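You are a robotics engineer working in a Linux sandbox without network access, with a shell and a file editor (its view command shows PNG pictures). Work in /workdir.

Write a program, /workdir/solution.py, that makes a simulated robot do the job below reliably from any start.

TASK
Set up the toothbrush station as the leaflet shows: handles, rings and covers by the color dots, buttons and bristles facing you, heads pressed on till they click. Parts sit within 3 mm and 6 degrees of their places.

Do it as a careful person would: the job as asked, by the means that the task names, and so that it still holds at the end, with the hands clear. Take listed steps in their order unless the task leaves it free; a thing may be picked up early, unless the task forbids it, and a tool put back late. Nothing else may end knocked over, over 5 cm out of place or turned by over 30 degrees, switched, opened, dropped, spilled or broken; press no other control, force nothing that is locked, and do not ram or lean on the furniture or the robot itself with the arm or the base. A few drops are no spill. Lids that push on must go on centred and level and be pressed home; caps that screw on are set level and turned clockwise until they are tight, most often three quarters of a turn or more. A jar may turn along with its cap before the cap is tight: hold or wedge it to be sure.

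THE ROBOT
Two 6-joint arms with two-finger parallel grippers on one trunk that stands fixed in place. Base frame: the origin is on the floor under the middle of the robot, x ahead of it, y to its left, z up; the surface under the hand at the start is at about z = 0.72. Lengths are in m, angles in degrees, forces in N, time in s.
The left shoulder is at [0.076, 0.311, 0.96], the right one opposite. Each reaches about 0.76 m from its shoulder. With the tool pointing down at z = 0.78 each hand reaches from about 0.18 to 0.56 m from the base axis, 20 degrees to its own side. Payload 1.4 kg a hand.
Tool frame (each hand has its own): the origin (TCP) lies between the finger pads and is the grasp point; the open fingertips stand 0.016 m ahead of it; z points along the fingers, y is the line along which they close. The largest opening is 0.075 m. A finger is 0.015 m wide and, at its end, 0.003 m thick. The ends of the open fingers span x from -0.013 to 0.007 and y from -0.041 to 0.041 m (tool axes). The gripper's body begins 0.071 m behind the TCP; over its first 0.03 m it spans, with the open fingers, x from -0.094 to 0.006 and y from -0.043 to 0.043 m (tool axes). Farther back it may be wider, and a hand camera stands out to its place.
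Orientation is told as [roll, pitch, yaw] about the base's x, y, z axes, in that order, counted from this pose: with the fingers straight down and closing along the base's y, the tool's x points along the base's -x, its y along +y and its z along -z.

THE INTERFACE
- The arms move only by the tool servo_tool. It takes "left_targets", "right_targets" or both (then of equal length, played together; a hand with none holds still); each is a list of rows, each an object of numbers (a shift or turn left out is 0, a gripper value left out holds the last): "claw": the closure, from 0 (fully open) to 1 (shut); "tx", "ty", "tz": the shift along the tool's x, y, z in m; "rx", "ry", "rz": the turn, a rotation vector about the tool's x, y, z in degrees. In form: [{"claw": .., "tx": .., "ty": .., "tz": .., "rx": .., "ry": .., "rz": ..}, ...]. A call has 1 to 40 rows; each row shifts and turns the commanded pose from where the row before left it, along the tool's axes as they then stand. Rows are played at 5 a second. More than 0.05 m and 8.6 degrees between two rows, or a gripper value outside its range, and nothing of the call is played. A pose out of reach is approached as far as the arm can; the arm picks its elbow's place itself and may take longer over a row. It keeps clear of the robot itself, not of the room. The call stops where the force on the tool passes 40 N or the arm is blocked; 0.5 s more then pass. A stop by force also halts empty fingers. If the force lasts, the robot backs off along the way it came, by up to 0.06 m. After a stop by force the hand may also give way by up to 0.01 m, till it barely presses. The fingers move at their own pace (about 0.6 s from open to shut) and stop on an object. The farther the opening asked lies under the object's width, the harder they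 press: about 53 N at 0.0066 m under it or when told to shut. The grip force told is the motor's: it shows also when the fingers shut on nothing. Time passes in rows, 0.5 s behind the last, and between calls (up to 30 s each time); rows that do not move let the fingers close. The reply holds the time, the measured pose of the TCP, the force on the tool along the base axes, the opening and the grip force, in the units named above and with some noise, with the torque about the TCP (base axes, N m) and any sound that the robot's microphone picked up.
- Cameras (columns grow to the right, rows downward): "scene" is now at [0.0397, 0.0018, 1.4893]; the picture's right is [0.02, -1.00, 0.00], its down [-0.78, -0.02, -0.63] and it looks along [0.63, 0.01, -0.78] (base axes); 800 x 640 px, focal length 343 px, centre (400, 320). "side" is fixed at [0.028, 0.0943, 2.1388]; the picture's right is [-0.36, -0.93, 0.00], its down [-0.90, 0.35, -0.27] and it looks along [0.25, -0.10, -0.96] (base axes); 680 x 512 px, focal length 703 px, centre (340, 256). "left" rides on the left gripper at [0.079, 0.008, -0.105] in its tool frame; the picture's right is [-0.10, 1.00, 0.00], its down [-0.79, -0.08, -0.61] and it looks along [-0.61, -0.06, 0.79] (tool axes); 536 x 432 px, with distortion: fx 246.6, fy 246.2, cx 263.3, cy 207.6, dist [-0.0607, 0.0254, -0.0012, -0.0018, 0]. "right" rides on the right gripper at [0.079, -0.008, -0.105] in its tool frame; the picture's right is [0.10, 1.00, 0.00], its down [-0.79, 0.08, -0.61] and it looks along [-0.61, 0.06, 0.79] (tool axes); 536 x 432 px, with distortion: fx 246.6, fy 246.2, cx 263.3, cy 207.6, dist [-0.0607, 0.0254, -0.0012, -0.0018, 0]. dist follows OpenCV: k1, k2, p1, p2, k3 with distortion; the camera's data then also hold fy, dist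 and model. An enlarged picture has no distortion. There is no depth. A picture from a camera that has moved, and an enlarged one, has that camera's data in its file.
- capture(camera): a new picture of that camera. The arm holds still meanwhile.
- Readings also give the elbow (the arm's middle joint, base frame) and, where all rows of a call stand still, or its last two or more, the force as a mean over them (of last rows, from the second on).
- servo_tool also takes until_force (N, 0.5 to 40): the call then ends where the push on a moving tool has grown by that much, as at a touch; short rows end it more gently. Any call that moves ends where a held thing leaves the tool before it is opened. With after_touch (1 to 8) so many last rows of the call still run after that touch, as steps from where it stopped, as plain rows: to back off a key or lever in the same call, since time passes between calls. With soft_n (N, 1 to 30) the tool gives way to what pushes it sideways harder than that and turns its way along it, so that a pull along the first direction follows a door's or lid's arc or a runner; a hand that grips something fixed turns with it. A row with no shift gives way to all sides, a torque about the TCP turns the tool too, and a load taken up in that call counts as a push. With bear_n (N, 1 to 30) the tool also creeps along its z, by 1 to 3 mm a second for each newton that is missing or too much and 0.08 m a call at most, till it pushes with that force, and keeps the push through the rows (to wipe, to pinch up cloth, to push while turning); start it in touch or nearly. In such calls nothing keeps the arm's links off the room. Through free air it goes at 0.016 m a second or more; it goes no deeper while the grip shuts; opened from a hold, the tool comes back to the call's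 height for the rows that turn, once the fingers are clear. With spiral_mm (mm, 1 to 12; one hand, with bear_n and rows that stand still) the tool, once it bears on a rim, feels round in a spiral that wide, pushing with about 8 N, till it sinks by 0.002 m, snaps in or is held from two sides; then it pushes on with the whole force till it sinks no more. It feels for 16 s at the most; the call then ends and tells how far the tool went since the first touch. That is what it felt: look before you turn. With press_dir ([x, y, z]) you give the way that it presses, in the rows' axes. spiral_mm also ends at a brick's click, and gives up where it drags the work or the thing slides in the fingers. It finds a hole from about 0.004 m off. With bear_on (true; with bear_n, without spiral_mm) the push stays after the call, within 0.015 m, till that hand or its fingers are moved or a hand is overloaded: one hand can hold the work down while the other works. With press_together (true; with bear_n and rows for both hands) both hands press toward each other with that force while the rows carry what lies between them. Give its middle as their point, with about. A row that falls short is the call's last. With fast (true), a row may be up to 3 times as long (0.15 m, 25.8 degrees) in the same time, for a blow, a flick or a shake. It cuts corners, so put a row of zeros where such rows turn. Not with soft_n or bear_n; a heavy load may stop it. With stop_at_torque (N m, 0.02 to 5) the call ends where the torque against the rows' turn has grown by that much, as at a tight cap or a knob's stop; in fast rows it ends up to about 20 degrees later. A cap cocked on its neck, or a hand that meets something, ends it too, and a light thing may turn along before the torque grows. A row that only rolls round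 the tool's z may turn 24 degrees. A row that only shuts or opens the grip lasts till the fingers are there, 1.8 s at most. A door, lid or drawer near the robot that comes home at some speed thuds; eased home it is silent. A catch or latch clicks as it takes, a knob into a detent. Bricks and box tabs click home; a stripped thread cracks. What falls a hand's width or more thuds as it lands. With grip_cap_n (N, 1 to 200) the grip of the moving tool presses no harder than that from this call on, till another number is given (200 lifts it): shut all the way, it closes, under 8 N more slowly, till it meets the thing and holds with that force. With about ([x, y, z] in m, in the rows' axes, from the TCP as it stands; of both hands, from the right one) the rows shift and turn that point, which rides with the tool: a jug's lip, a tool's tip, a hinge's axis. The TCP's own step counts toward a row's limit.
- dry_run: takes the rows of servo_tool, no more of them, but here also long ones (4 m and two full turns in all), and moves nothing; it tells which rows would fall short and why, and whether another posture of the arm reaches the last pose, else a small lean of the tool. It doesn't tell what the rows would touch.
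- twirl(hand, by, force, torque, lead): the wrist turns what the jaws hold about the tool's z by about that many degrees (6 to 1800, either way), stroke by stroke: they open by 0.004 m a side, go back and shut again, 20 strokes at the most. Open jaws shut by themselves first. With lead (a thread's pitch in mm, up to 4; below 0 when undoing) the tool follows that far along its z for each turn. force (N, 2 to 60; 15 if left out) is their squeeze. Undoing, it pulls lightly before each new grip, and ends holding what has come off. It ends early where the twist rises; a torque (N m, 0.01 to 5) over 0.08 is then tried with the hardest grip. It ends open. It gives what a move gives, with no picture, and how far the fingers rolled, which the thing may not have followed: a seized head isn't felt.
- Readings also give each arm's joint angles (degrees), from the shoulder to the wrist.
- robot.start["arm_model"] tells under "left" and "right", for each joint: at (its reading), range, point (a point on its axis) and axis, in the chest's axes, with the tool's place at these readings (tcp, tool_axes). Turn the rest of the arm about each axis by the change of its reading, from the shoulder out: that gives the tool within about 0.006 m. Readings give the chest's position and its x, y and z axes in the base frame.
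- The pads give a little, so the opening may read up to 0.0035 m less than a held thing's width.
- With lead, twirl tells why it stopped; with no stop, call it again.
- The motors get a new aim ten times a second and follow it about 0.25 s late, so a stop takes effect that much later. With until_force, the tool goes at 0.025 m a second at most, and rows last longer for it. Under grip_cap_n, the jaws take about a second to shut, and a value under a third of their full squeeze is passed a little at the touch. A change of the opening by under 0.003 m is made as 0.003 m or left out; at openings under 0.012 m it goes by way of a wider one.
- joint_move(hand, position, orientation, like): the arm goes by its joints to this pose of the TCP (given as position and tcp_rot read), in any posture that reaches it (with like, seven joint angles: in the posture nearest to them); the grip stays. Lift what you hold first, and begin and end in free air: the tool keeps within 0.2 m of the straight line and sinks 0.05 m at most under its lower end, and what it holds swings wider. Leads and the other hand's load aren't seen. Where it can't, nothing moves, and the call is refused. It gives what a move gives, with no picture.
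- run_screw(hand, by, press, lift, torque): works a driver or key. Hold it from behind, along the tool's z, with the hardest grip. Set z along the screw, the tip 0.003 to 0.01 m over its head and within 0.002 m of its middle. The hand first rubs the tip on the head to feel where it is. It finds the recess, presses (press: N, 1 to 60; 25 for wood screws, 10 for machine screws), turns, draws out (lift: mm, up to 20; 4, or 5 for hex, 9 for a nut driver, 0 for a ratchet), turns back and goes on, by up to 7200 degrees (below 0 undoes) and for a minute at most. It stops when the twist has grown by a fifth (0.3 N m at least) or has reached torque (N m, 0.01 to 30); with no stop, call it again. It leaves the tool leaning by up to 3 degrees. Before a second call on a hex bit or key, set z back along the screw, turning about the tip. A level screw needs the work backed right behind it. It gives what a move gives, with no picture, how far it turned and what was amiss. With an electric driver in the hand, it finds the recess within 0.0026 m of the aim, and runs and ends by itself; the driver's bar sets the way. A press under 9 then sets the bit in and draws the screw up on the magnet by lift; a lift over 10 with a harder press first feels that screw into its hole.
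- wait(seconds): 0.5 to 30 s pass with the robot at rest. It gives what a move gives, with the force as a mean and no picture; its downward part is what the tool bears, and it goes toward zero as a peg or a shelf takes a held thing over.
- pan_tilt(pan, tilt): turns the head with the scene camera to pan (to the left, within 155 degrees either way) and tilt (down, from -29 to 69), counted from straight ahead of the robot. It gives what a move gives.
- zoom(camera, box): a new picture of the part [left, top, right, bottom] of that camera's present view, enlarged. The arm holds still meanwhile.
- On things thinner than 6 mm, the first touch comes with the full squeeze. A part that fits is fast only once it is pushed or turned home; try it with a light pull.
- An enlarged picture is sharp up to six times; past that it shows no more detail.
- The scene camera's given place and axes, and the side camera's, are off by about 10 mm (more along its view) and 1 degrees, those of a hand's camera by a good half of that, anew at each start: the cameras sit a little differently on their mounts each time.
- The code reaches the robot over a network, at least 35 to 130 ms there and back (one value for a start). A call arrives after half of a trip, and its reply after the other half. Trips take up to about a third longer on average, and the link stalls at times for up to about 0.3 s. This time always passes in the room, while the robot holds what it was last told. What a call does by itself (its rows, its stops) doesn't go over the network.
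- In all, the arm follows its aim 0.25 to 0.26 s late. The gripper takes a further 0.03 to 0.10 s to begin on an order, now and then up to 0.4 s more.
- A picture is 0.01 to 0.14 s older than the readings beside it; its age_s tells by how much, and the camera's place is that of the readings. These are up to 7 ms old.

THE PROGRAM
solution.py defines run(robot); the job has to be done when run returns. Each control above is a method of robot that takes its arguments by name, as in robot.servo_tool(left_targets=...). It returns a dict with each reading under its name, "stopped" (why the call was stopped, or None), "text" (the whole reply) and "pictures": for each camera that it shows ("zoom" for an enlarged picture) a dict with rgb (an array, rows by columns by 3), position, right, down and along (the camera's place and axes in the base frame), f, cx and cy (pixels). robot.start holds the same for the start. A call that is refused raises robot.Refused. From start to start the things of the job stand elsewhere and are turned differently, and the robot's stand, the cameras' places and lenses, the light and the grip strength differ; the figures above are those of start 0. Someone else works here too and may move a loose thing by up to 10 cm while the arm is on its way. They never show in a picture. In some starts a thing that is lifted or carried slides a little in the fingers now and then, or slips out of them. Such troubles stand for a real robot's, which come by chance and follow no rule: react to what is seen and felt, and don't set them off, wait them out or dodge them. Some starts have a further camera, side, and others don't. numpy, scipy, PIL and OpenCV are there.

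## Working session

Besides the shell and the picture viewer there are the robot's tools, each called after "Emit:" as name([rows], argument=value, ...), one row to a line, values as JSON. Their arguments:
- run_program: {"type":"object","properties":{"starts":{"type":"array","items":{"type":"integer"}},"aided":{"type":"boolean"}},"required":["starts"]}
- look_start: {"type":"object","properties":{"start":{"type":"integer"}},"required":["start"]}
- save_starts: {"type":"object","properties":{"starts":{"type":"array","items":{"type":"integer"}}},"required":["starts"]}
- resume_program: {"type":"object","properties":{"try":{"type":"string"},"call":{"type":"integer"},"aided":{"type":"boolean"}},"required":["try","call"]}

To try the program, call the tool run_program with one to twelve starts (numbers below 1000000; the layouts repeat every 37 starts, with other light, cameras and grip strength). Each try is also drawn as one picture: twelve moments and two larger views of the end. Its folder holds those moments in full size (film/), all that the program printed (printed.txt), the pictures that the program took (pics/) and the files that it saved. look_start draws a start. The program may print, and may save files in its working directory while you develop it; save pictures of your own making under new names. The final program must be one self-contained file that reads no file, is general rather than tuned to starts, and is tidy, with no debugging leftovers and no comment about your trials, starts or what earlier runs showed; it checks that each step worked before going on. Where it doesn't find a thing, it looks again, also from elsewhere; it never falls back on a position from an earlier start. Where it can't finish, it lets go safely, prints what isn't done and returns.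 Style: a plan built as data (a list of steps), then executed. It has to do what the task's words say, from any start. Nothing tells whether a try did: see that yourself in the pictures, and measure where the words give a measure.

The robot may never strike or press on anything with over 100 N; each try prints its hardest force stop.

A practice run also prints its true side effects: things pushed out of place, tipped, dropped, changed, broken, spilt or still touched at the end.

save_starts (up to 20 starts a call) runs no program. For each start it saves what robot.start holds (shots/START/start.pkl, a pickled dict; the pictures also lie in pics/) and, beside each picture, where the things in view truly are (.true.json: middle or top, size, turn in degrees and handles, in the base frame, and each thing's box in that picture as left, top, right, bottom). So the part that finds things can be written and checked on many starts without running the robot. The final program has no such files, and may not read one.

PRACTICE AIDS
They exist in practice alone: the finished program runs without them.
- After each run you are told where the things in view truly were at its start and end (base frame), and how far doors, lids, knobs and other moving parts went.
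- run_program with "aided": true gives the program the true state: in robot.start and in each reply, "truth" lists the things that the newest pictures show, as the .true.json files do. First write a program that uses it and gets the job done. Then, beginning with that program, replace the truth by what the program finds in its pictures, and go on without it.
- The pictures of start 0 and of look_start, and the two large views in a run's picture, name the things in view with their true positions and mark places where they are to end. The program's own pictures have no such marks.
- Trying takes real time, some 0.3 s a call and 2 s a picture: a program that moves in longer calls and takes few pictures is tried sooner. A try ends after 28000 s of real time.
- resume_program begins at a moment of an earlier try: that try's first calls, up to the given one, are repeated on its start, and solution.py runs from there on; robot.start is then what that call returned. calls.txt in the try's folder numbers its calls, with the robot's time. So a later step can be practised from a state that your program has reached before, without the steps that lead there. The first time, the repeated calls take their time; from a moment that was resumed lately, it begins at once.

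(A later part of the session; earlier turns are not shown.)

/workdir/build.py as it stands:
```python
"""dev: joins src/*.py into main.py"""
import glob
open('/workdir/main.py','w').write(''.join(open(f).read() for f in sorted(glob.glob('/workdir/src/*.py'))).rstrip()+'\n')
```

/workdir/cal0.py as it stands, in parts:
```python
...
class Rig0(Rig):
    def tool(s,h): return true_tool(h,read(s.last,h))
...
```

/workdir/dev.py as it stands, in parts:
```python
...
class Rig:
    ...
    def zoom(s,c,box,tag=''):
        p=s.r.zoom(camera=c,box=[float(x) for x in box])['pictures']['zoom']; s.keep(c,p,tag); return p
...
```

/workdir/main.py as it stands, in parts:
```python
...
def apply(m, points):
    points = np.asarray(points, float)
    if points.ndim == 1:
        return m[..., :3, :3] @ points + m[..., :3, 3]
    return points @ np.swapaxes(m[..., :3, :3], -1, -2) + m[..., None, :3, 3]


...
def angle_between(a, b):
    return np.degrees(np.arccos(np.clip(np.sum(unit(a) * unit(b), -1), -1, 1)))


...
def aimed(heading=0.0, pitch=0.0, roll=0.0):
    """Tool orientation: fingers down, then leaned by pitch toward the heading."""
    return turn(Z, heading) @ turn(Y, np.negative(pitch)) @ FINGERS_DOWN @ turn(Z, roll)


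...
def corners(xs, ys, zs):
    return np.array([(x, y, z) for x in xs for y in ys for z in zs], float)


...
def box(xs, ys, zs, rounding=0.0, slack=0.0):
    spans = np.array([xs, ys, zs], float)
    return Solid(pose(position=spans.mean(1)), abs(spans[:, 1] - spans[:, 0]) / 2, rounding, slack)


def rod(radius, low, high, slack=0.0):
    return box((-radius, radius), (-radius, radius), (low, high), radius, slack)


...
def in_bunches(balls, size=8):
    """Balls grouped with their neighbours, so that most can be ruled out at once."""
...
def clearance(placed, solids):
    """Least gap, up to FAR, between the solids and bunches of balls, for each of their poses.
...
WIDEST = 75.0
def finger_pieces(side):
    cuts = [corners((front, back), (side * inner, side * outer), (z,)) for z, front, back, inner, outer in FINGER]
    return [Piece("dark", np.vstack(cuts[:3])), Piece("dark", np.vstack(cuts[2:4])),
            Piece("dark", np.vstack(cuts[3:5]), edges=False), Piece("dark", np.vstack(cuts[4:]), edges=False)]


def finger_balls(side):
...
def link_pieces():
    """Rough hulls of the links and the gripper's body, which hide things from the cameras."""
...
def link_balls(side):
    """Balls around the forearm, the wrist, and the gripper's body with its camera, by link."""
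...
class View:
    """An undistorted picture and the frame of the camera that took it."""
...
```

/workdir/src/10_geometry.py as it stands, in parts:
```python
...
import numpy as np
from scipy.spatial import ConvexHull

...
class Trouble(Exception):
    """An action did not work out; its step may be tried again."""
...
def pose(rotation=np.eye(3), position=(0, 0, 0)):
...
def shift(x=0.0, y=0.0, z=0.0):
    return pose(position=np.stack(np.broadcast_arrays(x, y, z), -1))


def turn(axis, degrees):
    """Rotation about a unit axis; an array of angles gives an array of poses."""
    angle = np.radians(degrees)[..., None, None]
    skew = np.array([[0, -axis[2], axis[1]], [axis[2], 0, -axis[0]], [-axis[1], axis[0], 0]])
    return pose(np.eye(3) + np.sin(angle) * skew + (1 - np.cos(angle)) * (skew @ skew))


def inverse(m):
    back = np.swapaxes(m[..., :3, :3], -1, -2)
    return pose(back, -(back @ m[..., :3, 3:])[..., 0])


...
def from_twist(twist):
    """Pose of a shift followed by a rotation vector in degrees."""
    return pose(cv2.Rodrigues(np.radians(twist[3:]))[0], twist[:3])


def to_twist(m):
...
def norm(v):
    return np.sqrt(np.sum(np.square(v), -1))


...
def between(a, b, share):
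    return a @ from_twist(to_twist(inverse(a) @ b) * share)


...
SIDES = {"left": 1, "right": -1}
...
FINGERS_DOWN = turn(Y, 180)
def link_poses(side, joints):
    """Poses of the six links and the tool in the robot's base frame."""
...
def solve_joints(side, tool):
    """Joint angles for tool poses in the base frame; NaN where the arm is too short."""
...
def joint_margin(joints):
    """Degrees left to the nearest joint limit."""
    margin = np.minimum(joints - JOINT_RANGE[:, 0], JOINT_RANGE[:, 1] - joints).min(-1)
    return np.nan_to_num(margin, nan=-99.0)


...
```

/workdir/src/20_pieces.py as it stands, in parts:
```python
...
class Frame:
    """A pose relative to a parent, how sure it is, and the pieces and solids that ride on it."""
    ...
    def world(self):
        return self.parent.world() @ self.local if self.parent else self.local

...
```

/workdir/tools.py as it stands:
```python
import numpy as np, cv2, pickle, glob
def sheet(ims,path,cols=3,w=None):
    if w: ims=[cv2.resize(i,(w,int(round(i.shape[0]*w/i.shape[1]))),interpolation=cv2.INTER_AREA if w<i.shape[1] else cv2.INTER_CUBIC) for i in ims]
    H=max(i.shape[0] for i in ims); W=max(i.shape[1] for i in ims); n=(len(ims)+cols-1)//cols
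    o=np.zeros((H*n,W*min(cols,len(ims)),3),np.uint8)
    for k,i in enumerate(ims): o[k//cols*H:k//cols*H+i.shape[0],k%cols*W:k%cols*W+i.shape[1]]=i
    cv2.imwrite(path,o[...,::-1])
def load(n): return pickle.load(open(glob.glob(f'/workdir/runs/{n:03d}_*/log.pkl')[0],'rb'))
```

```bash
cd /workdir; grep -n -i -B1 -A3 "dry" runs/003_start0/solution.py | head -30; cut -c1-500 runs/003_start0/printed.txt | grep -i -A2 "row\|reach" | head -20; grep -h SHORT runs/*/printed.txt | cut -c1-300 | head
```

```text
26-            B=C.copy(); B[ax,3]+=sg*.002; to(B,'step%d %d'%(ax,sg))
27:    print(robot.dry_run(right_targets=[{'tx':-.5}])['text'])
28-    print(robot.wait(seconds=2)['text'])
29-    r=robot.capture(camera='right'); print(r['text'],list(r))
30-    r=robot.zoom(camera='right',box=[100,50,400,292]); print(r['text'],{k:v for k,v in r['pictures']['zoom'].items() if k!='rgb'},r['pictures']['zoom']['rgb'].shape)
right hand would fall short: row 1 (row 1: joint 4 at its end (1 is at the shoulder); short by 0.359 m and 0.0 degrees; no clear posture reaches the last pose from here)
time_s: 37.4
left_position: [0.2557, 0.4699, 1.0136]
SHORT row 21 (row 21: joint 4 at its end (1 is at the shoulder); short by 0.021 m and 4.0 degrees)
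```

```bash
cd /workdir; cat > src/50_arm.py <<'EOF'
# ---------------------------------------------------------------- one arm

ROW_SHIFT, ROW_TURN, ROWS_PER_CALL = 48.0, 8.2, 40
LEVERS = np.radians([430, 450, 380, 260, 200, 110])     # mm at the hand for a degree of each joint
FRICTION = np.array([0.4, 1.6, 1.1, 1.0, 0.9, 0.8])     # degrees by which a moving joint trails
SAG = np.array([0.0, -0.5, 0.0, 0.0, 0.0, 0.0])

# What the readings leave out: the base's shift and turn, lasting and passing joint offsets.
ERROR_SIZES = np.array([12, 12, 12, 0.4, 0.4, 1.2] + [0.6, 0.6, 0.6, 3, 3, 3] + [0.15, 0.2, 0.2, 0.5, 0.4, 0.4])
PASSING = slice(12, 18)


def camera_pose(picture):
    axes = np.c_[picture["right"], picture["down"], picture["along"]]
    left, _, right = np.linalg.svd(axes)
    return pose(left @ right, 1000 * np.asarray(picture["position"]))


def tool_reading(reply, name):
    roll, pitch, yaw = reply[name + "_tcp_rot"]
    place = shift(*1000 * np.asarray(reply[name + "_position"]))
    return place @ turn(Z, yaw) @ turn(Y, pitch) @ turn(X, roll) @ FINGERS_DOWN


def span(a, b):
    """Roughly how far the hand travels between two postures."""
    return norm((a - b) * LEVERS)


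class Arm:
    """Where an arm truly is, as far as pictures have shown, and how to make it go elsewhere."""

    def __init__(self, robot, name):
        self.robot, self.name, self.side = robot, name, SIDES[name]
        self.base = np.eye(4)
        self.error, self.covariance = np.zeros(len(ERROR_SIZES)), np.diag(ERROR_SIZES ** 2)
        self.lag = np.array([SAG - FRICTION, SAG + FRICTION])
        self.links = [Frame(pieces=pieces) for pieces in link_pieces()]
        self.tool = self.links[-1]
        self.fingers = [Frame(parent=self.tool, pieces=finger_pieces(side)) for side in (1, -1)]
        self.link_bunches = {link: in_bunches(balls) for link, balls in link_balls(self.side).items()}
        self.finger_bunches = [in_bunches(finger_balls(side)) for side in (1, -1)]
        self.load = None
        self.command = tool_reading(robot.start, name)
        self.joints = solve_joints(self.side, self.command)
        self.absorb(robot.start)
        self.lens = robot.capture(camera=name)["pictures"][name]
        self.camera = Frame(inverse(self.reading) @ camera_pose(self.lens), self.tool)

    def links_at(self, joints, error=None):
        error = self.error if error is None else error
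        base = from_twist(error[:6]) @ self.base
        return [base @ link for link in link_poses(self.side, joints + error[6:12] + error[PASSING])]

    def tool_at(self, joints, error=None):
        return self.links_at(joints, error)[-1]

    def joints_for(self, tool):
        base = from_twist(self.error[:6]) @ self.base
        return solve_joints(self.side, inverse(base) @ tool) - self.error[6:12] - self.error[PASSING]

    def error_slope(self):
        back = inverse(self.tool_at(self.joints))
        return np.array([to_twist(back @ self.tool_at(self.joints, self.error + step)) * 100
                         for step in np.eye(len(self.error)) / 100]).T

    def refresh(self):
        for frame, link in zip(self.links, self.links_at(self.joints)):
            frame.local = link
        for finger, side in zip(self.fingers, (1, -1)):
            finger.local = shift(y=side * self.opening / 2)
        slope = self.error_slope()
        self.tool.covariance = slope @ self.covariance @ slope.T

    def absorb(self, reply):
        """Take in new readings; the farther the arm went, the less its passing errors are known."""
        self.reply = reply
        self.reading = tool_reading(reply, self.name)
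        self.opening = 1000 * reply[self.name + "_grip_width"]
        before, self.joints = self.joints, solve_joints(self.side, self.reading)
        kept = np.ones(len(self.error))
        kept[PASSING] = np.exp(-0.01 - span(before, self.joints) / 500)
        self.error = self.error * kept
        self.covariance = self.covariance * np.outer(kept, kept) + np.diag((1 - kept ** 2) * ERROR_SIZES ** 2)
        self.refresh()

    def learn(self):
        """Take what a fit has found out about the tool's pose into the arm's errors."""
        slope = self.error_slope()
        before = slope @ self.covariance @ slope.T
        gain = self.covariance @ slope.T @ np.linalg.inv(before)
        for _ in range(3):
            self.error = self.error + gain @ to_twist(inverse(self.tool_at(self.joints)) @ self.tool.local)
        self.covariance = self.covariance - gain @ (before - self.tool.covariance) @ gain.T
        self.refresh()

    def rows_to(self, targets):
        rows, last = [], self.command
        for target in targets:
            step = to_twist(inverse(last) @ target)
            count = int(max(norm(step[:3]) / ROW_SHIFT, norm(step[3:]) / ROW_TURN)) + 1
            stops = [between(last, target, share) for share in np.linspace(0, 1, count + 1)]
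            for start, end in zip(stops, stops[1:]):
                values = to_twist(inverse(start) @ end) / (1000, 1000, 1000, 1, 1, 1)
                rows.append((dict(zip(("tx", "ty", "tz", "rx", "ry", "rz"), values.tolist())), end))
            last = target
        return rows

    def play(self, commands, opening=None, **options):
        """Send a list of joint commands, one for each row."""
        rows = self.rows_to(link_poses(self.side, commands)[-1])
        if opening is not None:
            rows[0][0]["claw"] = float(np.clip(1 - opening / WIDEST, 0, 1))
        calls = -(-len(rows) // ROWS_PER_CALL)
        for indices in np.array_split(np.arange(len(rows)), calls):
            reply = self.robot.servo_tool(**{self.name + "_targets": [rows[i][0] for i in indices]}, **options)
            self.command = rows[indices[-1]][1]
            self.absorb(reply)
            reasons = [reply["stopped"]] + [reply[key] for key in reply if "out of reach" in key]
            if any(reasons):
                self.relax()
                raise Trouble(f"the {self.name} arm stopped: {next(filter(None, reasons))}")

    def relax(self):
        """Command the arm to be where it is."""
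        self.command = self.reading
        self.absorb(self.robot.joint_move(hand=self.name, position=self.reply[self.name + "_position"],
                                          orientation=self.reply[self.name + "_tcp_rot"]))

    def commanded(self):
        return solve_joints(self.side, self.command)

    def follow(self, path, **options):
        """Go through postures, one a row, leading each joint by as much as it trails."""
        steps = np.diff(np.vstack([self.joints, path]), axis=0)
        forward = (1 + np.tanh(steps / 0.04)) / 2
        self.play(path + self.lag[0] * (1 - forward) + self.lag[1] * forward, **options)
        lag, sure = self.commanded() - self.joints, abs(steps[-3:].sum(0)) > 0.8
        for way, moved in enumerate((steps[-1] < -0.1, steps[-1] > 0.1)):
            self.lag[way] += 0.3 * (sure & moved) * np.clip(lag - self.lag[way], -0.4, 0.4)

    def gaps(self, joints, solids, opening=None, load=None):
        """How near the arm, and what it carries (bunches in the tool's frame), come to the solids."""
        links = self.links_at(np.nan_to_num(joints))
        half = np.asarray(self.opening if opening is None else opening) / 2
        placed = [(links[link], bunches) for link, bunches in self.link_bunches.items()]
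        placed += [(links[-1] @ shift(y=side * half), bunches) for side, bunches in zip((1, -1), self.finger_bunches)]
        if load is not None:
            placed.append((links[-1], load))
        return clearance(placed, solids)

    def solids(self):
        """The arm as an obstacle for the other one."""
        boxes = [(link, *np.c_[piece.points.min(0), piece.points.max(0)])
                 for link in self.links for piece in link.pieces]
        boxes += [(self.tool, (-70, 8), (-60, 60), (-62, 16)), (self.tool, (66, 110), (-28, 28), (-142, -98))]
        return [box(xs, ys, zs, slack=-8).moved(link.world()) for link, xs, ys, zs in boxes]


EOF
cat > src/55_routes.py <<'EOF'
# ---------------------------------------------------------------- routes

def joint_line(start, end, step=6.0):
    return np.linspace(start, end, 2 + int(span(start, end) / step))


def tool_line(arm, start, end, step=3.0):
    """Postures that carry the tool straight from one pose to another."""
    twist = to_twist(inverse(start) @ end)
    count = 2 + int((norm(twist[:3]) + 2 * norm(twist[3:])) / step)
    return arm.joints_for(np.array([start @ from_twist(twist * share) for share in np.linspace(0, 1, count)]))


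def paced(path, gaps, top_speed=45.0):
    """One posture a row along a finely divided path: slow near things and at the ends."""
    steps = span(path[1:], path[:-1]) + 1e-9
    gone = np.r_[0, np.cumsum(steps)]
    speed = np.clip(4 + 1.2 * gaps, 5, top_speed)
    speed[[0, -1]] = np.minimum(speed[[0, -1]], (8, 4))
    speed = np.sqrt((speed[:, None] ** 2 + 16 * abs(gone[:, None] - gone)).min(0))
    rows = np.r_[0, np.cumsum(steps * 2 / (speed[1:] + speed[:-1]))]
    at = np.linspace(0, rows[-1], int(rows[-1]) + 2)[1:]
    return np.array([np.interp(at, rows, column) for column in path.T]).T


def find_route(arm, goal, gaps, wanted, random):
    """A finely divided path to a posture that keeps the wanted gap, or None.

    gaps rates postures.  Near its ends the path may be as tight as they are.
    """
    ends = np.array([arm.joints, goal])
    end_gaps, end_tools = gaps(ends), arm.tool_at(ends)

    def is_clear(postures):
        away = span(postures[:, None], ends)
        needed = np.minimum(wanted, (end_gaps - 1.5 + 0.15 * np.maximum(away - 10, 0)).min(1))
        return gaps(postures) >= needed

    lifts = shift(z=np.array([30, 70, 120, 190]))[:, None]
    backs = shift(z=np.array([-40, -100]))[:, None]
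    aside = np.concatenate([lifts @ end_tools, end_tools @ backs, lifts[1] @ end_tools @ backs]).reshape(-1, 4, 4)
    middles = ends[0] + random.uniform(-0.1, 1.1, (160, 6)) * (ends[1] - ends[0])
    middles += random.normal(0, (12, 14, 14, 18, 18, 18), middles.shape) * random.uniform(0, 1.6, (160, 1))
    raised = shift(z=random.uniform(0, 200, 160)) @ arm.tool_at(middles)
    nodes = arm.joints_for(np.concatenate([aside, raised]))
    nodes = nodes[joint_margin(nodes) > 3]
    nodes = np.vstack([ends, nodes[is_clear(nodes)]])
    costs = span(nodes[:, None], nodes) + 40
    lines = {}
    for _ in range(250):
        distances, previous = dijkstra(costs, indices=1, return_predecessors=True)
        if not np.isfinite(distances[0]):
            return None
        hops, node = [], 0
        while node != 1:
            hops.append((node, previous[node]))
            node = previous[node]
        for a, b in hops:
            if (a, b) not in lines:
                line = joint_line(nodes[a], nodes[b])
                if not is_clear(line).all():
                    costs[a, b] = costs[b, a] = np.inf
                    break
                lines[a, b] = line
        else:
            return np.vstack([lines[hop] for hop in hops])
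    return None


EOF
sed -i 's/^from scipy.spatial import ConvexHull/from scipy.sparse.csgraph import dijkstra\nfrom scipy.spatial import ConvexHull/' src/10_geometry.py; python build.py; cat tmp/scen2.py | head -30; python - <<'EOF'
import pickle
s=pickle.load(open('/workdir/shots/0/start.pkl','rb'))
print({k:(v if k!='rgb' else v.shape) for k,v in s['pictures']['left'].items()})
print([k for k in s])
EOF
```

```text
import sys; sys.path.insert(0,'/workdir')
from dv import *
from scipy.optimize import least_squares
OO={0:(.4,-.02),1:(.3,-.02),2:(.35,-.02),3:(.35,-.02),4:(.4,-.02),5:(.35,.03),6:(.4,.03),7:(.35,-.07),8:(.4,-.02),9:(.4,.03),10:(.3,-.07),11:(.35,-.07)}
def views(s):
    S=pickle.load(open(f'/workdir/shots/{s}/start.pkl','rb')); O=OO[s]; O=np.array([O[0]+.0045,O[1]+.0005,.766])*1e3; o=[]
    for cam in('scene','side'):
        p=S['pictures'][cam]; M=pose(np.c_[p['right'],p['down'],p['along']],np.array(p['position'])*1e3-O); M=from_twist(to_twist(M))
        v=View(p['rgb'].astype(np.float32),p['f'],(p['cx']-.5,p['cy']-.5),Frame(M)); v.frame.doubt(10,1)
        st=Frame(pieces=station_pieces()); mat=Frame(pieces=[block('mat',(-100,200),(-400,400),(-34.1,-34))])
        fit([v],[st,mat],[v.frame],[st,mat],40); o.append(v)
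    return o
if __name__=='__main__':
    ims=[]
    for s in range(12):
        v=views(s)[1]
        gx,gy=np.meshgrid(np.arange(600,150,-2.),np.arange(400,-400,-2.),indexing='ij')
        im=v.sample(v.project(np.stack([gx,gy,0*gx-46],-1))).clip(0,255).astype(np.uint8)
        for x in range(200,600,50): cv2.line(im,(0,(600-x)//2),(8,(600-x)//2),(255,0,0))
        for y in range(-400,400,100): cv2.line(im,((400-y)//2,215),((400-y)//2,225),(255,0,0))
        ims.append(im)
    sheet(ims,'/workdir/tmp/a.png',4)
    L=load(4); L5=load(5); L8=load(8)
    sheet([L8[i]['pic']['rgb'] for i in (9,30,19)]+[L8[3]['pic']['rgb']],'/workdir/tmp/b.png',2,640)
{'position': array([0.1755, 0.4751, 1.1192]), 'right': array([0.0856, 0.9963, 0.0133]), 'down': array([ 0.7917, -0.0762,  0.6062]), 'along': array([ 0.6049, -0.0414, -0.7952]), 'f': 246.6, 'cx': 263.3, 'cy': 207.6, 'fy': 246.2, 'dist': array([-0.0607,  0.0254, -0.0012, -0.0018,  0.    ]), 'model': 'radial', 'age_s': 0.116, 'rgb': (432, 536, 3)}
['stopped', 'text', 'time_s', 'left_position', 'left_tcp_rot', 'left_contact_force', 'left_torque', 'left_grip_width', 'left_finger_force', 'left_joint angles', 'left_elbow', 'right_position', 'right_tcp_rot', 'right_contact_force', 'right_torque', 'right_grip_width', 'right_finger_force', 'right_joint angles', 'right_elbow', 'chest position', 'chest axes', 'head pan, tilt', 'pictures', 'arm_model']
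```

```bash
cd /workdir; cat > rec.py <<'EOF'
"""dev: records calls"""
import pickle,numpy as np
class Recorder:
    def __init__(s,robot,keep_pictures=True):
        s.robot=robot; s.start=robot.start; s.Refused=robot.Refused; s.log=[]; s.keep=keep_pictures; s.tag=None; s.n=0
    def __getattr__(s,name):
        if name.startswith('__'): raise AttributeError(name)
        f=getattr(s.robot,name)
        def call(**kw):
            s.n+=1
            r=f(**kw); q=dict(r)
            if not s.keep and 'pictures' in q: q['pictures']={c:{k:v for k,v in p.items() if k!='rgb'} for c,p in q['pictures'].items()}
            s.log.append(dict(n=s.n,name=name,args=kw,reply=q,tag=s.tag)); return r
        return call
    def save(s,path='log.pkl'): pickle.dump(s.log,open(path,'wb'))
EOF
cat > solution.py <<'EOF'
import sys; sys.path.insert(0,'/workdir')
from main import *
from rec import Recorder
def run(robot):
    R=Recorder(robot)
    try: work(R)
    finally: R.save()
def zoom_at(R,name,lens,cam,pts,pad):
    l=apply(inverse(cam),pts); u=lens['f']*l[:,:2]/l[:,2:]+(lens['cx'],lens['cy']); H,W=lens['rgb'].shape[:2]
    c=(u.min(0)+u.max(0))/2; k=min(1,max((np.ptp(u,axis=0)+2*pad)/(W,H))); h=np.array([W,H])*k/2; c=np.clip(c,h,(W,H)-h)
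    return R.zoom(camera=name,box=[float(x) for x in np.r_[c-h,c+h]])
def work(R):
    ref={'green':341,'pink':276,'blue':-274.5,'yellow':-340.5}
    T=[t for t in R.start['truth'] if 'handle' in t['name']][0]
    O=np.array([round(T['centre'][0]*20)*50+4.5,round((T['centre'][1]*1e3-ref[T['name'].split()[0]]+19.5)/50)*50-19.5,766]); print('O',O)
    R.log.append(dict(name='meta',O=O,start={k:v for k,v in R.start.items()},tag='meta'))
    rng=np.random.default_rng(int(R.start['left_position'][0]*1e4))
    arms={n:Arm(R,n) for n in SIDES}; B=shift(*-O)
    for a in arms.values(): a.base=B; a.refresh(); a.relax()
    fixed=[box((-160,600),(-620,620),(-100,70)),box((215,600),(-300,300),(-46,100)),box((280,600),(-300,300),(-46,235)),
           box((-300,155),(-415,415),(850,900)).moved(B),box((-300,130),(-150,150),(850,1600)).moved(B)]
    fixed+=[rod(65,880,1030).moved(B@shift(60,300*s)) for s in (1,-1)]
    def go(a,q):
        S=fixed+arms['left' if a.name=='right' else 'right'].solids(); g=lambda j:a.gaps(j,S)
        p=find_route(a,q,g,30,rng)
        if p is None: print('no route'); return False
        path=paced(p,g(p)); R.tag=dict(kind='move',hand=a.name,goal=q,path=path,lag=a.lag.copy())
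        try: a.follow(path)
        except Trouble as e: print(e); return False
        return True
    park={n:a.joints_for(B@shift(256,470*a.side,1010)@aimed(10*a.side)) for n,a in arms.items()}
    for n,a in arms.items(): go(a,park[n])
    R.tag='head'; R.pan_tilt(pan=0,tilt=62); R.wait(seconds=.5); R.tag='scene'; L=R.capture(camera='scene')['pictures']['scene']; cam=B@camera_pose(L)
    for ys in((20,480),(-480,-20),(-200,200)): R.tag='tile'; zoom_at(R,'scene',L,cam,corners((-130,330),ys,(-46,20)),5)
    R.tag='leaf'; zoom_at(R,'scene',L,cam,corners((215,400),(-290,290),(-46,225)),5)
    R.tag='st'; zoom_at(R,'scene',L,cam,corners((-70,70),(-135,135),(0,)),5)
    for n,a in arms.items():
        S=fixed+arms['left' if n=='right' else 'right'].solids()
        go(a,a.joints_for(shift(-60,90*a.side,190)@aimed(-25*a.side,10)))
        for w in (75,40,10,75):
            R.tag='claw'; a.play([a.commanded()]*4,opening=w); R.tag=dict(kind='finger',hand=n,reply=a.reply)
            zoom_at(R,n,a.lens,a.camera.world(),apply(a.tool.world(),corners((-30,10),(-50,50),(-30,20))),25)
        done=0
        while done<30:
            N=3000
            tool=shift(rng.uniform(-110,260,N),a.side*rng.uniform(-150,440,N),rng.uniform(110,260,N))@aimed(rng.uniform(-110,60,N)*a.side,rng.uniform(-25,90,N),rng.normal(0,45,N))
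            q=a.joints_for(tool); l=inverse(tool@a.camera.local)[:,:3,3]
            ok=(joint_margin(q)>7)&(angle_between(l,Z)<36)&(norm(l)<480)
            idx=np.flatnonzero(ok); idx=idx[a.gaps(q[idx],S)>36]
            if not len(idx): continue
            seen=np.array([e['tag']['goal'] for e in R.log if isinstance(e['tag'],dict) and e['tag'].get('kind')=='move' and e['tag']['hand']==n])
            i=idx[np.argmax(norm(q[idx][:,None]-seen).min(1))] if done%2 else idx[0]
            done+=1
            if not go(a,q[i]): continue
            R.tag='still'; a.play([a.commanded()]*2)
            R.tag=dict(kind='look',hand=n,reply=a.reply,cmd=a.commanded())
            zoom_at(R,n,a.lens,a.camera.world(),corners((-70,70),(-135,135),(0,)),35)
        go(a,park[n]); print(n,'lag',a.lag.round(2))
    a=arms['right']
    for k in range(50):
        M=shift(rng.uniform(170,330),rng.uniform(-480,0),1000)@aimed(rng.uniform(-20,70),rng.uniform(0,85),rng.normal(0,30))
        P=[shift(z=-8*i)@M for i in range(30)]; qq=solve_joints(-1,np.array(P))
        if joint_margin(qq).min()<3 : continue
        rows=[];last=a.command
        for p in P:
            rows.append(dict(zip(("tx","ty","tz","rx","ry","rz"),(to_twist(inverse(last)@p)/(1000,1000,1000,1,1,1)).tolist()))); last=p
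        R.tag=dict(kind='probe',q=qq)
        try: R.dry_run(right_targets=rows)
        except R.Refused as e: print(e)
EOF
python - <<'EOF'
import sys; sys.path.insert(0,'/workdir')
# offline smoke test with a kinematic fake
import pickle,numpy as np,json,glob,time
from main import *
from scipy.spatial.transform import Rotation as Rot
class Fake:
    class Refused(Exception): pass
    def __init__(s,k):
        s.start=pickle.load(open(f'/workdir/shots/{k}/start.pkl','rb')); s.start['truth']=json.load(open(glob.glob(f'/workdir/shots/{k}/pics/*side.true.json')[0]))['things']
        s.P={n:tool_reading(s.start,n) for n in SIDES}; s.rows=0
    def rep(s):
        r=dict(s.start)
        for n in SIDES: r[n+'_position']=s.P[n][:3,3]/1e3; r[n+'_tcp_rot']=Rot.from_matrix((s.P[n]@FINGERS_DOWN)[:3,:3]).as_euler('xyz',degrees=True)
        return r
    def servo_tool(s,**kw):
        for n in SIDES:
            for r in kw.get(n+'_targets',[]):
                t=np.array([r.get(k,0) for k in("tx","ty","tz","rx","ry","rz")])*(1e3,1e3,1e3,1,1,1); assert norm(t[:3])<50 and norm(t[3:])<8.6; s.P[n]=s.P[n]@from_twist(t); s.rows+=1
        return s.rep()
    def __getattr__(s,n): return lambda **kw:s.rep()
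import solution,os; os.chdir('/tmp'); t=time.time(); f=Fake(1); solution.run(f); print(time.time()-t,f.rows*.2)
EOF
```

```text
O [304.5 -19.5 766. ]
left lag [[-0.   -0.78 -0.03 -0.03 -0.04 -0.01]
 [ 0.    0.02  0.02  0.05  0.02  0.  ]]
right lag [[-0.   -0.54 -0.02 -0.05 -0.02 -0.01]
 [ 0.    0.02  0.01  0.05  0.01  0.  ]]
2.3687150478363037 296.8
```

Emit:
run_program(starts=[0,1,2,4,5,7,8,11], aided=true)

```text
start 0: the program ran to its end; ended at 388 s after 238 calls; force stops 0; side effects: none; picture: runs/009_start0/film.png
truly, at the start (base frame, m): blue toothbrush handle middle [0.4, -0.294, 0.745], turned -90.0 degrees; blue name ring middle [0.579, 0.16, 0.743], turned -90.0 degrees; blue bristle cover middle [0.572, -0.335, 0.747], turned 139.0 degrees; green toothbrush handle middle [0.401, 0.321, 0.745], turned -90.0 degrees; green name ring middle [0.579, -0.252, 0.743], turned -90.0 degrees; green bristle cover middle [0.532, 0.291, 0.747], turned 0.0 degrees; pink toothbrush handle middle [0.401, 0.256, 0.745], turned -90.0 degrees; pink name ring middle [0.579, -0.2, 0.743], turned -90.0 degrees; pink bristle cover middle [0.572, 0.325, 0.747], turned -90.0 degrees; yellow toothbrush handle middle [0.4, -0.36, 0.745], turned -90.0 degrees; yellow name ring middle [0.579, 0.212, 0.743], turned -90.0 degrees; yellow bristle cover middle [0.517, -0.315, 0.747], turned -90.0 degrees; small toothpaste tube middle [0.346, 0.191, 0.781], turned -169.0 degrees; purple floss case middle [0.531, -0.022, 0.757], turned -96.0 degrees; red sand timer middle [0.383, -0.213, 0.767], turned -122.0 degrees; teal rinse cup middle [0.578, -0.133, 0.756], turned -176.0 degrees
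truly, at the end (base frame, m): blue toothbrush handle middle [0.4, -0.294, 0.745], turned -90.0 degrees; blue name ring middle [0.579, 0.16, 0.743], turned -90.0 degrees; blue bristle cover middle [0.572, -0.335, 0.747], turned 139.0 degrees; green toothbrush handle middle [0.401, 0.321, 0.745], turned -90.0 degrees; green name ring middle [0.579, -0.252, 0.743], turned -90.0 degrees; green bristle cover middle [0.532, 0.291, 0.747], turned 0.0 degrees; pink toothbrush handle middle [0.401, 0.256, 0.745], turned -90.0 degrees; pink name ring middle [0.579, -0.2, 0.743], turned -90.0 degrees; pink bristle cover middle [0.572, 0.325, 0.747], turned -90.0 degrees; yellow toothbrush handle middle [0.4, -0.36, 0.745], turned -90.0 degrees; yellow name ring middle [0.579, 0.212, 0.743], turned -90.0 degrees; yellow bristle cover middle [0.517, -0.315, 0.747], turned -90.0 degrees; small toothpaste tube middle [0.346, 0.191, 0.781], turned -169.0 degrees; purple floss case middle [0.531, -0.022, 0.757], turned -96.0 degrees; red sand timer middle [0.383, -0.213, 0.767], turned -122.0 degrees; teal rinse cup middle [0.578, -0.133, 0.756], turned -176.0 degrees
O [404.5 -19.5 766. ]
left lag [[-0.36 -1.17 -1.29 -1.22 -1.39 -0.87]
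 [ 0.58  0.95  0.76  1.14  1.1   1.34]]
right lag [[-0.62 -1.31 -0.84 -1.33 -1.16 -1.  ]
 [ 0.46  1.1   0.81  1.09  1.36  0.95]]

start 1: the program ran to its end; ended at 387 s after 245 calls; force stops 0; side effects: none; picture: runs/009_start1/film.png
truly, at the start (base frame, m): blue toothbrush handle middle [0.3, -0.294, 0.745], turned -90.0 degrees; blue name ring middle [0.479, 0.16, 0.743], turned -90.0 degrees; blue bristle cover middle [0.466, -0.371, 0.747], turned -143.0 degrees; green toothbrush handle middle [0.301, 0.321, 0.745], turned -90.0 degrees; green name ring middle [0.479, -0.252, 0.743], turned -90.0 degrees; green bristle cover middle [0.417, 0.275, 0.747], turned -90.0 degrees; pink toothbrush handle middle [0.301, 0.256, 0.745], turned -90.0 degrees; pink name ring middle [0.479, -0.2, 0.743], turned -90.0 degrees; pink bristle cover middle [0.434, 0.377, 0.747], turned 92.0 degrees; yellow toothbrush handle middle [0.3, -0.361, 0.745], turned -90.0 degrees; yellow name ring middle [0.479, 0.212, 0.743], turned -90.0 degrees; yellow bristle cover middle [0.417, -0.315, 0.747], turned -90.0 degrees; small toothpaste tube middle [0.362, 0.16, 0.781], turned -156.0 degrees; purple floss case middle [0.494, -0.168, 0.757], turned -176.0 degrees; red sand timer middle [0.237, -0.193, 0.767], turned 60.0 degrees; teal rinse cup middle [0.57, -0.282, 0.744], turned 90.0 degrees
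truly, at the end (base frame, m): blue toothbrush handle middle [0.3, -0.294, 0.745], turned -90.0 degrees; blue name ring middle [0.479, 0.16, 0.743], turned -90.0 degrees; blue bristle cover middle [0.466, -0.371, 0.747], turned -143.0 degrees; green toothbrush handle middle [0.301, 0.321, 0.745], turned -90.0 degrees; green name ring middle [0.479, -0.252, 0.743], turned -90.0 degrees; green bristle cover middle [0.417, 0.275, 0.747], turned -90.0 degrees; pink toothbrush handle middle [0.301, 0.256, 0.745], turned -90.0 degrees; pink name ring middle [0.479, -0.2, 0.743], turned -90.0 degrees; pink bristle cover middle [0.434, 0.377, 0.747], turned 92.0 degrees; yellow toothbrush handle middle [0.3, -0.361, 0.745], turned -90.0 degrees; yellow name ring middle [0.479, 0.212, 0.743], turned -90.0 degrees; yellow bristle cover middle [0.417, -0.315, 0.747], turned -90.0 degrees; small toothpaste tube middle [0.362, 0.16, 0.781], turned -156.0 degrees; purple floss case middle [0.494, -0.168, 0.757], turned -176.0 degrees; red sand timer middle [0.237, -0.193, 0.767], turned 60.0 degrees; teal rinse cup middle [0.57, -0.282, 0.744], turned 90.0 degrees
O [304.5 -19.5 766. ]
left lag [[-0.49 -1.18 -1.15 -1.41 -1.12 -1.21]
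 [ 0.61  0.95  0.99  1.05  0.98  1.2 ]]
right lag [[-0.22 -1.11 -1.29 -1.19 -1.34 -1.02]
 [ 0.48  1.12  0.89  1.12  1.11  1.07]]

start 2: the program ran to its end; ended at 391 s after 245 calls; force stops 0; side effects: none; picture: runs/009_start2/film.png
truly, at the start (base frame, m): blue toothbrush handle middle [0.35, -0.294, 0.745], turned -90.0 degrees; blue name ring middle [0.529, 0.16, 0.743], turned -90.0 degrees; blue bristle cover middle [0.502, -0.388, 0.747], turned -169.0 degrees; green toothbrush handle middle [0.351, 0.321, 0.745], turned -90.0 degrees; green name ring middle [0.529, -0.252, 0.743], turned -90.0 degrees; green bristle cover middle [0.467, 0.275, 0.747], turned -90.0 degrees; pink toothbrush handle middle [0.351, 0.256, 0.745], turned -90.0 degrees; pink name ring middle [0.529, -0.2, 0.743], turned -90.0 degrees; pink bristle cover middle [0.537, 0.299, 0.747], turned 68.0 degrees; yellow toothbrush handle middle [0.35, -0.361, 0.745], turned -90.0 degrees; yellow name ring middle [0.529, 0.212, 0.743], turned -90.0 degrees; yellow bristle cover middle [0.467, -0.315, 0.747], turned -90.0 degrees; small toothpaste tube middle [0.279, 0.197, 0.781], turned -147.0 degrees; purple floss case middle [0.517, 0.003, 0.757], turned -102.0 degrees; red sand timer middle [0.377, -0.204, 0.767], turned 97.0 degrees; teal rinse cup middle [0.309, -0.202, 0.756], turned 95.0 degrees
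truly, at the end (base frame, m): blue toothbrush handle middle [0.35, -0.294, 0.745], turned -90.0 degrees; blue name ring middle [0.529, 0.16, 0.743], turned -90.0 degrees; blue bristle cover middle [0.502, -0.388, 0.747], turned -169.0 degrees; green toothbrush handle middle [0.351, 0.321, 0.745], turned -90.0 degrees; green name ring middle [0.529, -0.252, 0.743], turned -90.0 degrees; green bristle cover middle [0.467, 0.275, 0.747], turned -90.0 degrees; pink toothbrush handle middle [0.351, 0.256, 0.745], turned -90.0 degrees; pink name ring middle [0.529, -0.2, 0.743], turned -90.0 degrees; pink bristle cover middle [0.537, 0.299, 0.747], turned 68.0 degrees; yellow toothbrush handle middle [0.35, -0.361, 0.745], turned -90.0 degrees; yellow name ring middle [0.529, 0.212, 0.743], turned -90.0 degrees; yellow bristle cover middle [0.467, -0.315, 0.747], turned -90.0 degrees; small toothpaste tube middle [0.279, 0.197, 0.781], turned -147.0 degrees; purple floss case middle [0.517, 0.003, 0.757], turned -102.0 degrees; red sand timer middle [0.377, -0.204, 0.767], turned 97.0 degrees; teal rinse cup middle [0.309, -0.202, 0.756], turned 95.0 degrees
O [354.5 -19.5 766. ]
left lag [[-0.53 -1.2  -0.96 -1.29 -1.33 -1.01]
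 [ 0.46  1.2   1.04  0.88  0.91  1.21]]
right lag [[ 0.01 -1.04 -1.51 -1.18 -1.12 -0.89]
 [ 0.49  1.14  0.78  0.98  1.13  1.41]]

start 4: the program ran to its end; ended at 390 s after 240 calls; force stops 0; side effects: none; picture: runs/009_start4/film.png
truly, at the start (base frame, m): blue toothbrush handle middle [0.4, -0.294, 0.745], turned -90.0 degrees; blue name ring middle [0.579, 0.16, 0.743], turned -90.0 degrees; blue bristle cover middle [0.549, -0.369, 0.747], turned 38.0 degrees; green toothbrush handle middle [0.4, 0.321, 0.745], turned -90.0 degrees; green name ring middle [0.579, -0.252, 0.743], turned -90.0 degrees; green bristle cover middle [0.52, 0.293, 0.747], turned 7.0 degrees; pink toothbrush handle middle [0.401, 0.256, 0.745], turned -90.0 degrees; pink name ring middle [0.579, -0.2, 0.743], turned -90.0 degrees; pink bristle cover middle [0.563, 0.4, 0.732], turned -180.0 degrees; yellow toothbrush handle middle [0.4, -0.36, 0.745], turned -90.0 degrees; yellow name ring middle [0.579, 0.212, 0.743], turned -90.0 degrees; yellow bristle cover middle [0.517, -0.315, 0.747], turned -90.0 degrees; small toothpaste tube middle [0.439, 0.175, 0.781], turned 165.0 degrees; purple floss case middle [0.453, -0.19, 0.757], turned 123.0 degrees; red sand timer middle [0.353, -0.238, 0.767], turned 148.0 degrees; teal rinse cup middle [0.522, -0.017, 0.756], turned 59.0 degrees
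truly, at the end (base frame, m): blue toothbrush handle middle [0.4, -0.294, 0.745], turned -90.0 degrees; blue name ring middle [0.579, 0.16, 0.743], turned -90.0 degrees; blue bristle cover middle [0.549, -0.369, 0.747], turned 38.0 degrees; green toothbrush handle middle [0.4, 0.321, 0.745], turned -90.0 degrees; green name ring middle [0.579, -0.252, 0.743], turned -90.0 degrees; green bristle cover middle [0.52, 0.293, 0.747], turned 7.0 degrees; pink toothbrush handle middle [0.401, 0.256, 0.745], turned -90.0 degrees; pink name ring middle [0.579, -0.2, 0.743], turned -90.0 degrees; pink bristle cover middle [0.563, 0.4, 0.732], turned -180.0 degrees; yellow toothbrush handle middle [0.4, -0.36, 0.745], turned -90.0 degrees; yellow name ring middle [0.579, 0.212, 0.743], turned -90.0 degrees; yellow bristle cover middle [0.517, -0.315, 0.747], turned -90.0 degrees; small toothpaste tube middle [0.439, 0.175, 0.781], turned 165.0 degrees; purple floss case middle [0.453, -0.19, 0.757], turned 123.0 degrees; red sand timer middle [0.353, -0.238, 0.767], turned 148.0 degrees; teal rinse cup middle [0.522, -0.017, 0.756], turned 59.0 degrees
O [404.5 -19.5 766. ]
left lag [[-0.6  -1.58 -1.48 -0.84 -1.45 -1.15]
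 [ 0.48  1.35  0.76  1.21  0.96  0.99]]
right lag [[-0.56 -0.92 -1.47 -0.8  -1.3  -1.18]
 [ 0.43  1.37  0.86  0.95  0.88  0.78]]

start 5: the program ran to its end; ended at 376 s after 242 calls; force stops 0; side effects: none; picture: runs/009_start5/film.png
truly, at the start (base frame, m): blue toothbrush handle middle [0.35, -0.244, 0.745], turned -90.0 degrees; blue name ring middle [0.529, 0.21, 0.743], turned -90.0 degrees; blue bristle cover middle [0.553, -0.354, 0.747], turned 162.0 degrees; green toothbrush handle middle [0.351, 0.371, 0.745], turned -90.0 degrees; green name ring middle [0.529, -0.202, 0.743], turned -90.0 degrees; green bristle cover middle [0.467, 0.325, 0.747], turned -90.0 degrees; pink toothbrush handle middle [0.351, 0.306, 0.745], turned -90.0 degrees; pink name ring middle [0.529, -0.15, 0.743], turned -90.0 degrees; pink bristle cover middle [0.542, 0.456, 0.732], turned 1.0 degrees; yellow toothbrush handle middle [0.35, -0.31, 0.745], turned -90.0 degrees; yellow name ring middle [0.529, 0.262, 0.743], turned -90.0 degrees; yellow bristle cover middle [0.498, -0.268, 0.747], turned 159.0 degrees; small toothpaste tube middle [0.351, 0.254, 0.781], turned 38.0 degrees; purple floss case middle [0.448, 0.109, 0.757], turned 97.0 degrees; red sand timer middle [0.582, -0.066, 0.757], turned 109.0 degrees; teal rinse cup middle [0.526, 0.067, 0.756], turned -176.0 degrees
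truly, at the end (base frame, m): blue toothbrush handle middle [0.35, -0.244, 0.745], turned -90.0 degrees; blue name ring middle [0.529, 0.21, 0.743], turned -90.0 degrees; blue bristle cover middle [0.553, -0.354, 0.747], turned 162.0 degrees; green toothbrush handle middle [0.351, 0.371, 0.745], turned -90.0 degrees; green name ring middle [0.529, -0.202, 0.743], turned -90.0 degrees; green bristle cover middle [0.467, 0.325, 0.747], turned -90.0 degrees; pink toothbrush handle middle [0.351, 0.306, 0.745], turned -90.0 degrees; pink name ring middle [0.529, -0.15, 0.743], turned -90.0 degrees; pink bristle cover middle [0.542, 0.456, 0.732], turned 1.0 degrees; yellow toothbrush handle middle [0.35, -0.31, 0.745], turned -90.0 degrees; yellow name ring middle [0.529, 0.262, 0.743], turned -90.0 degrees; yellow bristle cover middle [0.498, -0.268, 0.747], turned 159.0 degrees; small toothpaste tube middle [0.351, 0.254, 0.781], turned 38.0 degrees; purple floss case middle [0.448, 0.109, 0.757], turned 97.0 degrees; red sand timer middle [0.582, -0.066, 0.757], turned 109.0 degrees; teal rinse cup middle [0.526, 0.067, 0.756], turned -176.0 degrees
O [354.5  30.5 766. ]
left lag [[-0.45 -1.16 -1.16 -1.3  -1.46 -0.92]
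 [ 0.47  1.22  0.92  0.94  1.19  1.03]]
right lag [[-0.65 -1.16 -1.09 -1.11 -1.4  -1.11]
 [ 0.48  0.97  0.9   1.02  1.11  0.98]]

start 7: the program ran to its end; ended at 393 s after 241 calls; force stops 0; side effects: none; picture: runs/009_start7/film.png
truly, at the start (base frame, m): blue toothbrush handle middle [0.35, -0.344, 0.745], turned -90.0 degrees; blue name ring middle [0.529, 0.11, 0.743], turned -90.0 degrees; blue bristle cover middle [0.573, -0.45, 0.732], turned 85.0 degrees; green toothbrush handle middle [0.351, 0.271, 0.745], turned -90.0 degrees; green name ring middle [0.529, -0.302, 0.743], turned -90.0 degrees; green bristle cover middle [0.467, 0.225, 0.747], turned -90.0 degrees; pink toothbrush handle middle [0.351, 0.206, 0.745], turned -90.0 degrees; pink name ring middle [0.529, -0.25, 0.743], turned -90.0 degrees; pink bristle cover middle [0.518, 0.35, 0.735], turned -148.0 degrees; yellow toothbrush handle middle [0.35, -0.411, 0.745], turned -90.0 degrees; yellow name ring middle [0.529, 0.162, 0.743], turned -90.0 degrees; yellow bristle cover middle [0.467, -0.365, 0.747], turned -90.0 degrees; small toothpaste tube middle [0.335, 0.154, 0.781], turned -105.0 degrees; purple floss case middle [0.457, -0.045, 0.757], turned -123.0 degrees; red sand timer middle [0.287, -0.235, 0.767], turned 40.0 degrees; teal rinse cup middle [0.5, -0.142, 0.756], turned -96.0 degrees
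truly, at the end (base frame, m): blue toothbrush handle middle [0.35, -0.344, 0.745], turned -90.0 degrees; blue name ring middle [0.529, 0.11, 0.743], turned -90.0 degrees; blue bristle cover middle [0.573, -0.45, 0.732], turned 85.0 degrees; green toothbrush handle middle [0.351, 0.271, 0.745], turned -90.0 degrees; green name ring middle [0.529, -0.302, 0.743], turned -90.0 degrees; green bristle cover middle [0.467, 0.225, 0.747], turned -90.0 degrees; pink toothbrush handle middle [0.351, 0.206, 0.745], turned -90.0 degrees; pink name ring middle [0.529, -0.25, 0.743], turned -90.0 degrees; pink bristle cover middle [0.518, 0.35, 0.735], turned -148.0 degrees; yellow toothbrush handle middle [0.35, -0.411, 0.745], turned -90.0 degrees; yellow name ring middle [0.529, 0.162, 0.743], turned -90.0 degrees; yellow bristle cover middle [0.467, -0.365, 0.747], turned -90.0 degrees; small toothpaste tube middle [0.335, 0.154, 0.781], turned -105.0 degrees; purple floss case middle [0.457, -0.045, 0.757], turned -123.0 degrees; red sand timer middle [0.287, -0.235, 0.767], turned 40.0 degrees; teal rinse cup middle [0.5, -0.142, 0.756], turned -96.0 degrees
O [354.5 -69.5 766. ]
left lag [[-0.53 -1.33 -1.22 -1.03 -1.38 -1.28]
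 [ 0.41  0.99  0.92  1.23  1.01  0.99]]
right lag [[-0.61 -1.22 -1.27 -0.9  -1.16 -1.19]
 [ 0.27  0.96  0.81  0.89  1.11  0.95]]

start 8: the program ran to its end; ended at 373 s after 241 calls; force stops 0; side effects: none; picture: runs/009_start8/film.png
truly, at the start (base frame, m): blue toothbrush handle middle [0.4, -0.294, 0.745], turned -90.0 degrees; blue name ring middle [0.579, 0.16, 0.743], turned -90.0 degrees; blue bristle cover middle [0.594, -0.407, 0.747], turned 114.0 degrees; green toothbrush handle middle [0.401, 0.321, 0.745], turned -90.0 degrees; green name ring middle [0.579, -0.252, 0.743], turned -90.0 degrees; green bristle cover middle [0.517, 0.275, 0.747], turned -90.0 degrees; pink toothbrush handle middle [0.401, 0.256, 0.745], turned -90.0 degrees; pink name ring middle [0.579, -0.2, 0.743], turned -90.0 degrees; pink bristle cover middle [0.594, 0.349, 0.747], turned -4.0 degrees; yellow toothbrush handle middle [0.4, -0.361, 0.745], turned -90.0 degrees; yellow name ring middle [0.579, 0.212, 0.743], turned -90.0 degrees; yellow bristle cover middle [0.525, -0.329, 0.747], turned -167.0 degrees; small toothpaste tube middle [0.322, 0.177, 0.781], turned -52.0 degrees; purple floss case middle [0.517, 0.025, 0.757], turned 5.0 degrees; red sand timer middle [0.675, -0.275, 0.755], turned -120.0 degrees; teal rinse cup middle [0.567, -0.057, 0.756], turned 79.0 degrees
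truly, at the end (base frame, m): blue toothbrush handle middle [0.4, -0.294, 0.745], turned -90.0 degrees; blue name ring middle [0.579, 0.16, 0.743], turned -90.0 degrees; blue bristle cover middle [0.594, -0.407, 0.747], turned 114.0 degrees; green toothbrush handle middle [0.401, 0.321, 0.745], turned -90.0 degrees; green name ring middle [0.579, -0.252, 0.743], turned -90.0 degrees; green bristle cover middle [0.517, 0.275, 0.747], turned -90.0 degrees; pink toothbrush handle middle [0.401, 0.256, 0.745], turned -90.0 degrees; pink name ring middle [0.579, -0.2, 0.743], turned -90.0 degrees; pink bristle cover middle [0.594, 0.349, 0.747], turned -4.0 degrees; yellow toothbrush handle middle [0.4, -0.361, 0.745], turned -90.0 degrees; yellow name ring middle [0.579, 0.212, 0.743], turned -90.0 degrees; yellow bristle cover middle [0.525, -0.329, 0.747], turned -167.0 degrees; small toothpaste tube middle [0.322, 0.177, 0.781], turned -52.0 degrees; purple floss case middle [0.517, 0.025, 0.757], turned 5.0 degrees; red sand timer middle [0.675, -0.275, 0.755], turned -120.0 degrees; teal rinse cup middle [0.567, -0.057, 0.756], turned 79.0 degrees
O [404.5 -19.5 766. ]
left lag [[-0.45 -1.34 -0.84 -1.4  -1.17 -0.83]
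 [ 0.32  0.98  1.01  0.96  1.    1.  ]]
right lag [[-0.74 -1.05 -1.45 -0.45 -1.13 -1.48]
 [ 0.16  1.43  0.34  1.13  0.92  0.7 ]]

start 11: the program ran to its end; ended at 368 s after 243 calls; force stops 0; side effects: none; picture: runs/009_start11/film.png
truly, at the start (base frame, m): blue toothbrush handle middle [0.35, -0.344, 0.745], turned -90.0 degrees; blue name ring middle [0.529, 0.11, 0.743], turned -90.0 degrees; blue bristle cover middle [0.484, -0.409, 0.747], turned 12.0 degrees; green toothbrush handle middle [0.351, 0.271, 0.745], turned -90.0 degrees; green name ring middle [0.529, -0.302, 0.743], turned -90.0 degrees; green bristle cover middle [0.466, 0.252, 0.747], turned 140.0 degrees; pink toothbrush handle middle [0.351, 0.206, 0.745], turned -90.0 degrees; pink name ring middle [0.529, -0.25, 0.743], turned -90.0 degrees; pink bristle cover middle [0.528, 0.362, 0.733], turned 2.0 degrees; yellow toothbrush handle middle [0.35, -0.411, 0.745], turned -90.0 degrees; yellow name ring middle [0.529, 0.162, 0.743], turned -90.0 degrees; yellow bristle cover middle [0.467, -0.365, 0.747], turned -90.0 degrees; small toothpaste tube middle [0.283, 0.131, 0.781], turned -114.0 degrees; purple floss case middle [0.478, 0.033, 0.757], turned -153.0 degrees; red sand timer middle [0.523, -0.082, 0.767], turned -116.0 degrees; teal rinse cup middle [0.537, 0.013, 0.756], turned 97.0 degrees
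truly, at the end (base frame, m): blue toothbrush handle middle [0.35, -0.344, 0.745], turned -90.0 degrees; blue name ring middle [0.529, 0.11, 0.743], turned -90.0 degrees; blue bristle cover middle [0.484, -0.409, 0.747], turned 12.0 degrees; green toothbrush handle middle [0.351, 0.271, 0.745], turned -90.0 degrees; green name ring middle [0.529, -0.302, 0.743], turned -90.0 degrees; green bristle cover middle [0.466, 0.252, 0.747], turned 140.0 degrees; pink toothbrush handle middle [0.351, 0.206, 0.745], turned -90.0 degrees; pink name ring middle [0.529, -0.25, 0.743], turned -90.0 degrees; pink bristle cover middle [0.528, 0.362, 0.733], turned 2.0 degrees; yellow toothbrush handle middle [0.35, -0.411, 0.745], turned -90.0 degrees; yellow name ring middle [0.529, 0.162, 0.743], turned -90.0 degrees; yellow bristle cover middle [0.467, -0.365, 0.747], turned -90.0 degrees; small toothpaste tube middle [0.283, 0.131, 0.781], turned -114.0 degrees; purple floss case middle [0.478, 0.033, 0.757], turned -153.0 degrees; red sand timer middle [0.523, -0.082, 0.767], turned -116.0 degrees; teal rinse cup middle [0.537, 0.013, 0.756], turned 97.0 degrees
O [354.5 -69.5 766. ]
left lag [[-0.47 -1.23 -1.49 -0.91 -1.29 -0.92]
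 [ 0.5   1.28  0.86  0.99  0.86  0.86]]
right lag [[-0.44 -1.29 -1.25 -1.   -1.18 -1.41]
 [ 0.57  0.97  0.89  1.35  1.04  1.15]]
```

```bash
cd /workdir
cat > tmp/d9.py <<'EOF'
import sys; sys.path.insert(0,'/workdir')
from dv import *
STARTS=[0,1,2,4,5,7,8,11]
def L9(s): return pickle.load(open(f'/workdir/runs/009_start{s}/log.pkl','rb'))
def kind(e): t=e['tag']; return t['kind'] if isinstance(t,dict) else t
def pic(e): return list(e['reply']['pictures'].values())[0]
def mkview(p,frame): return View(p['rgb'].astype(np.float32),p['f'],(p['cx']-.5,p['cy']-.5),frame)
EOF
python - <<'EOF'
import sys; sys.path.insert(0,'/workdir/tmp')
from d9 import *
ims=[];f=[]
for s in STARTS:
    L=L9(s); t=[e for e in L if kind(e)=='tile']; ims.append(pic(t[s%2])['rgb'])
    t=[e for e in L if kind(e)=='finger']; f.append(pic(t[s%8])['rgb'])
sheet(ims,'tmp/a.png',4,480); sheet(f,'tmp/b.png',4,400)
EOF
```

```text
(no output)
```

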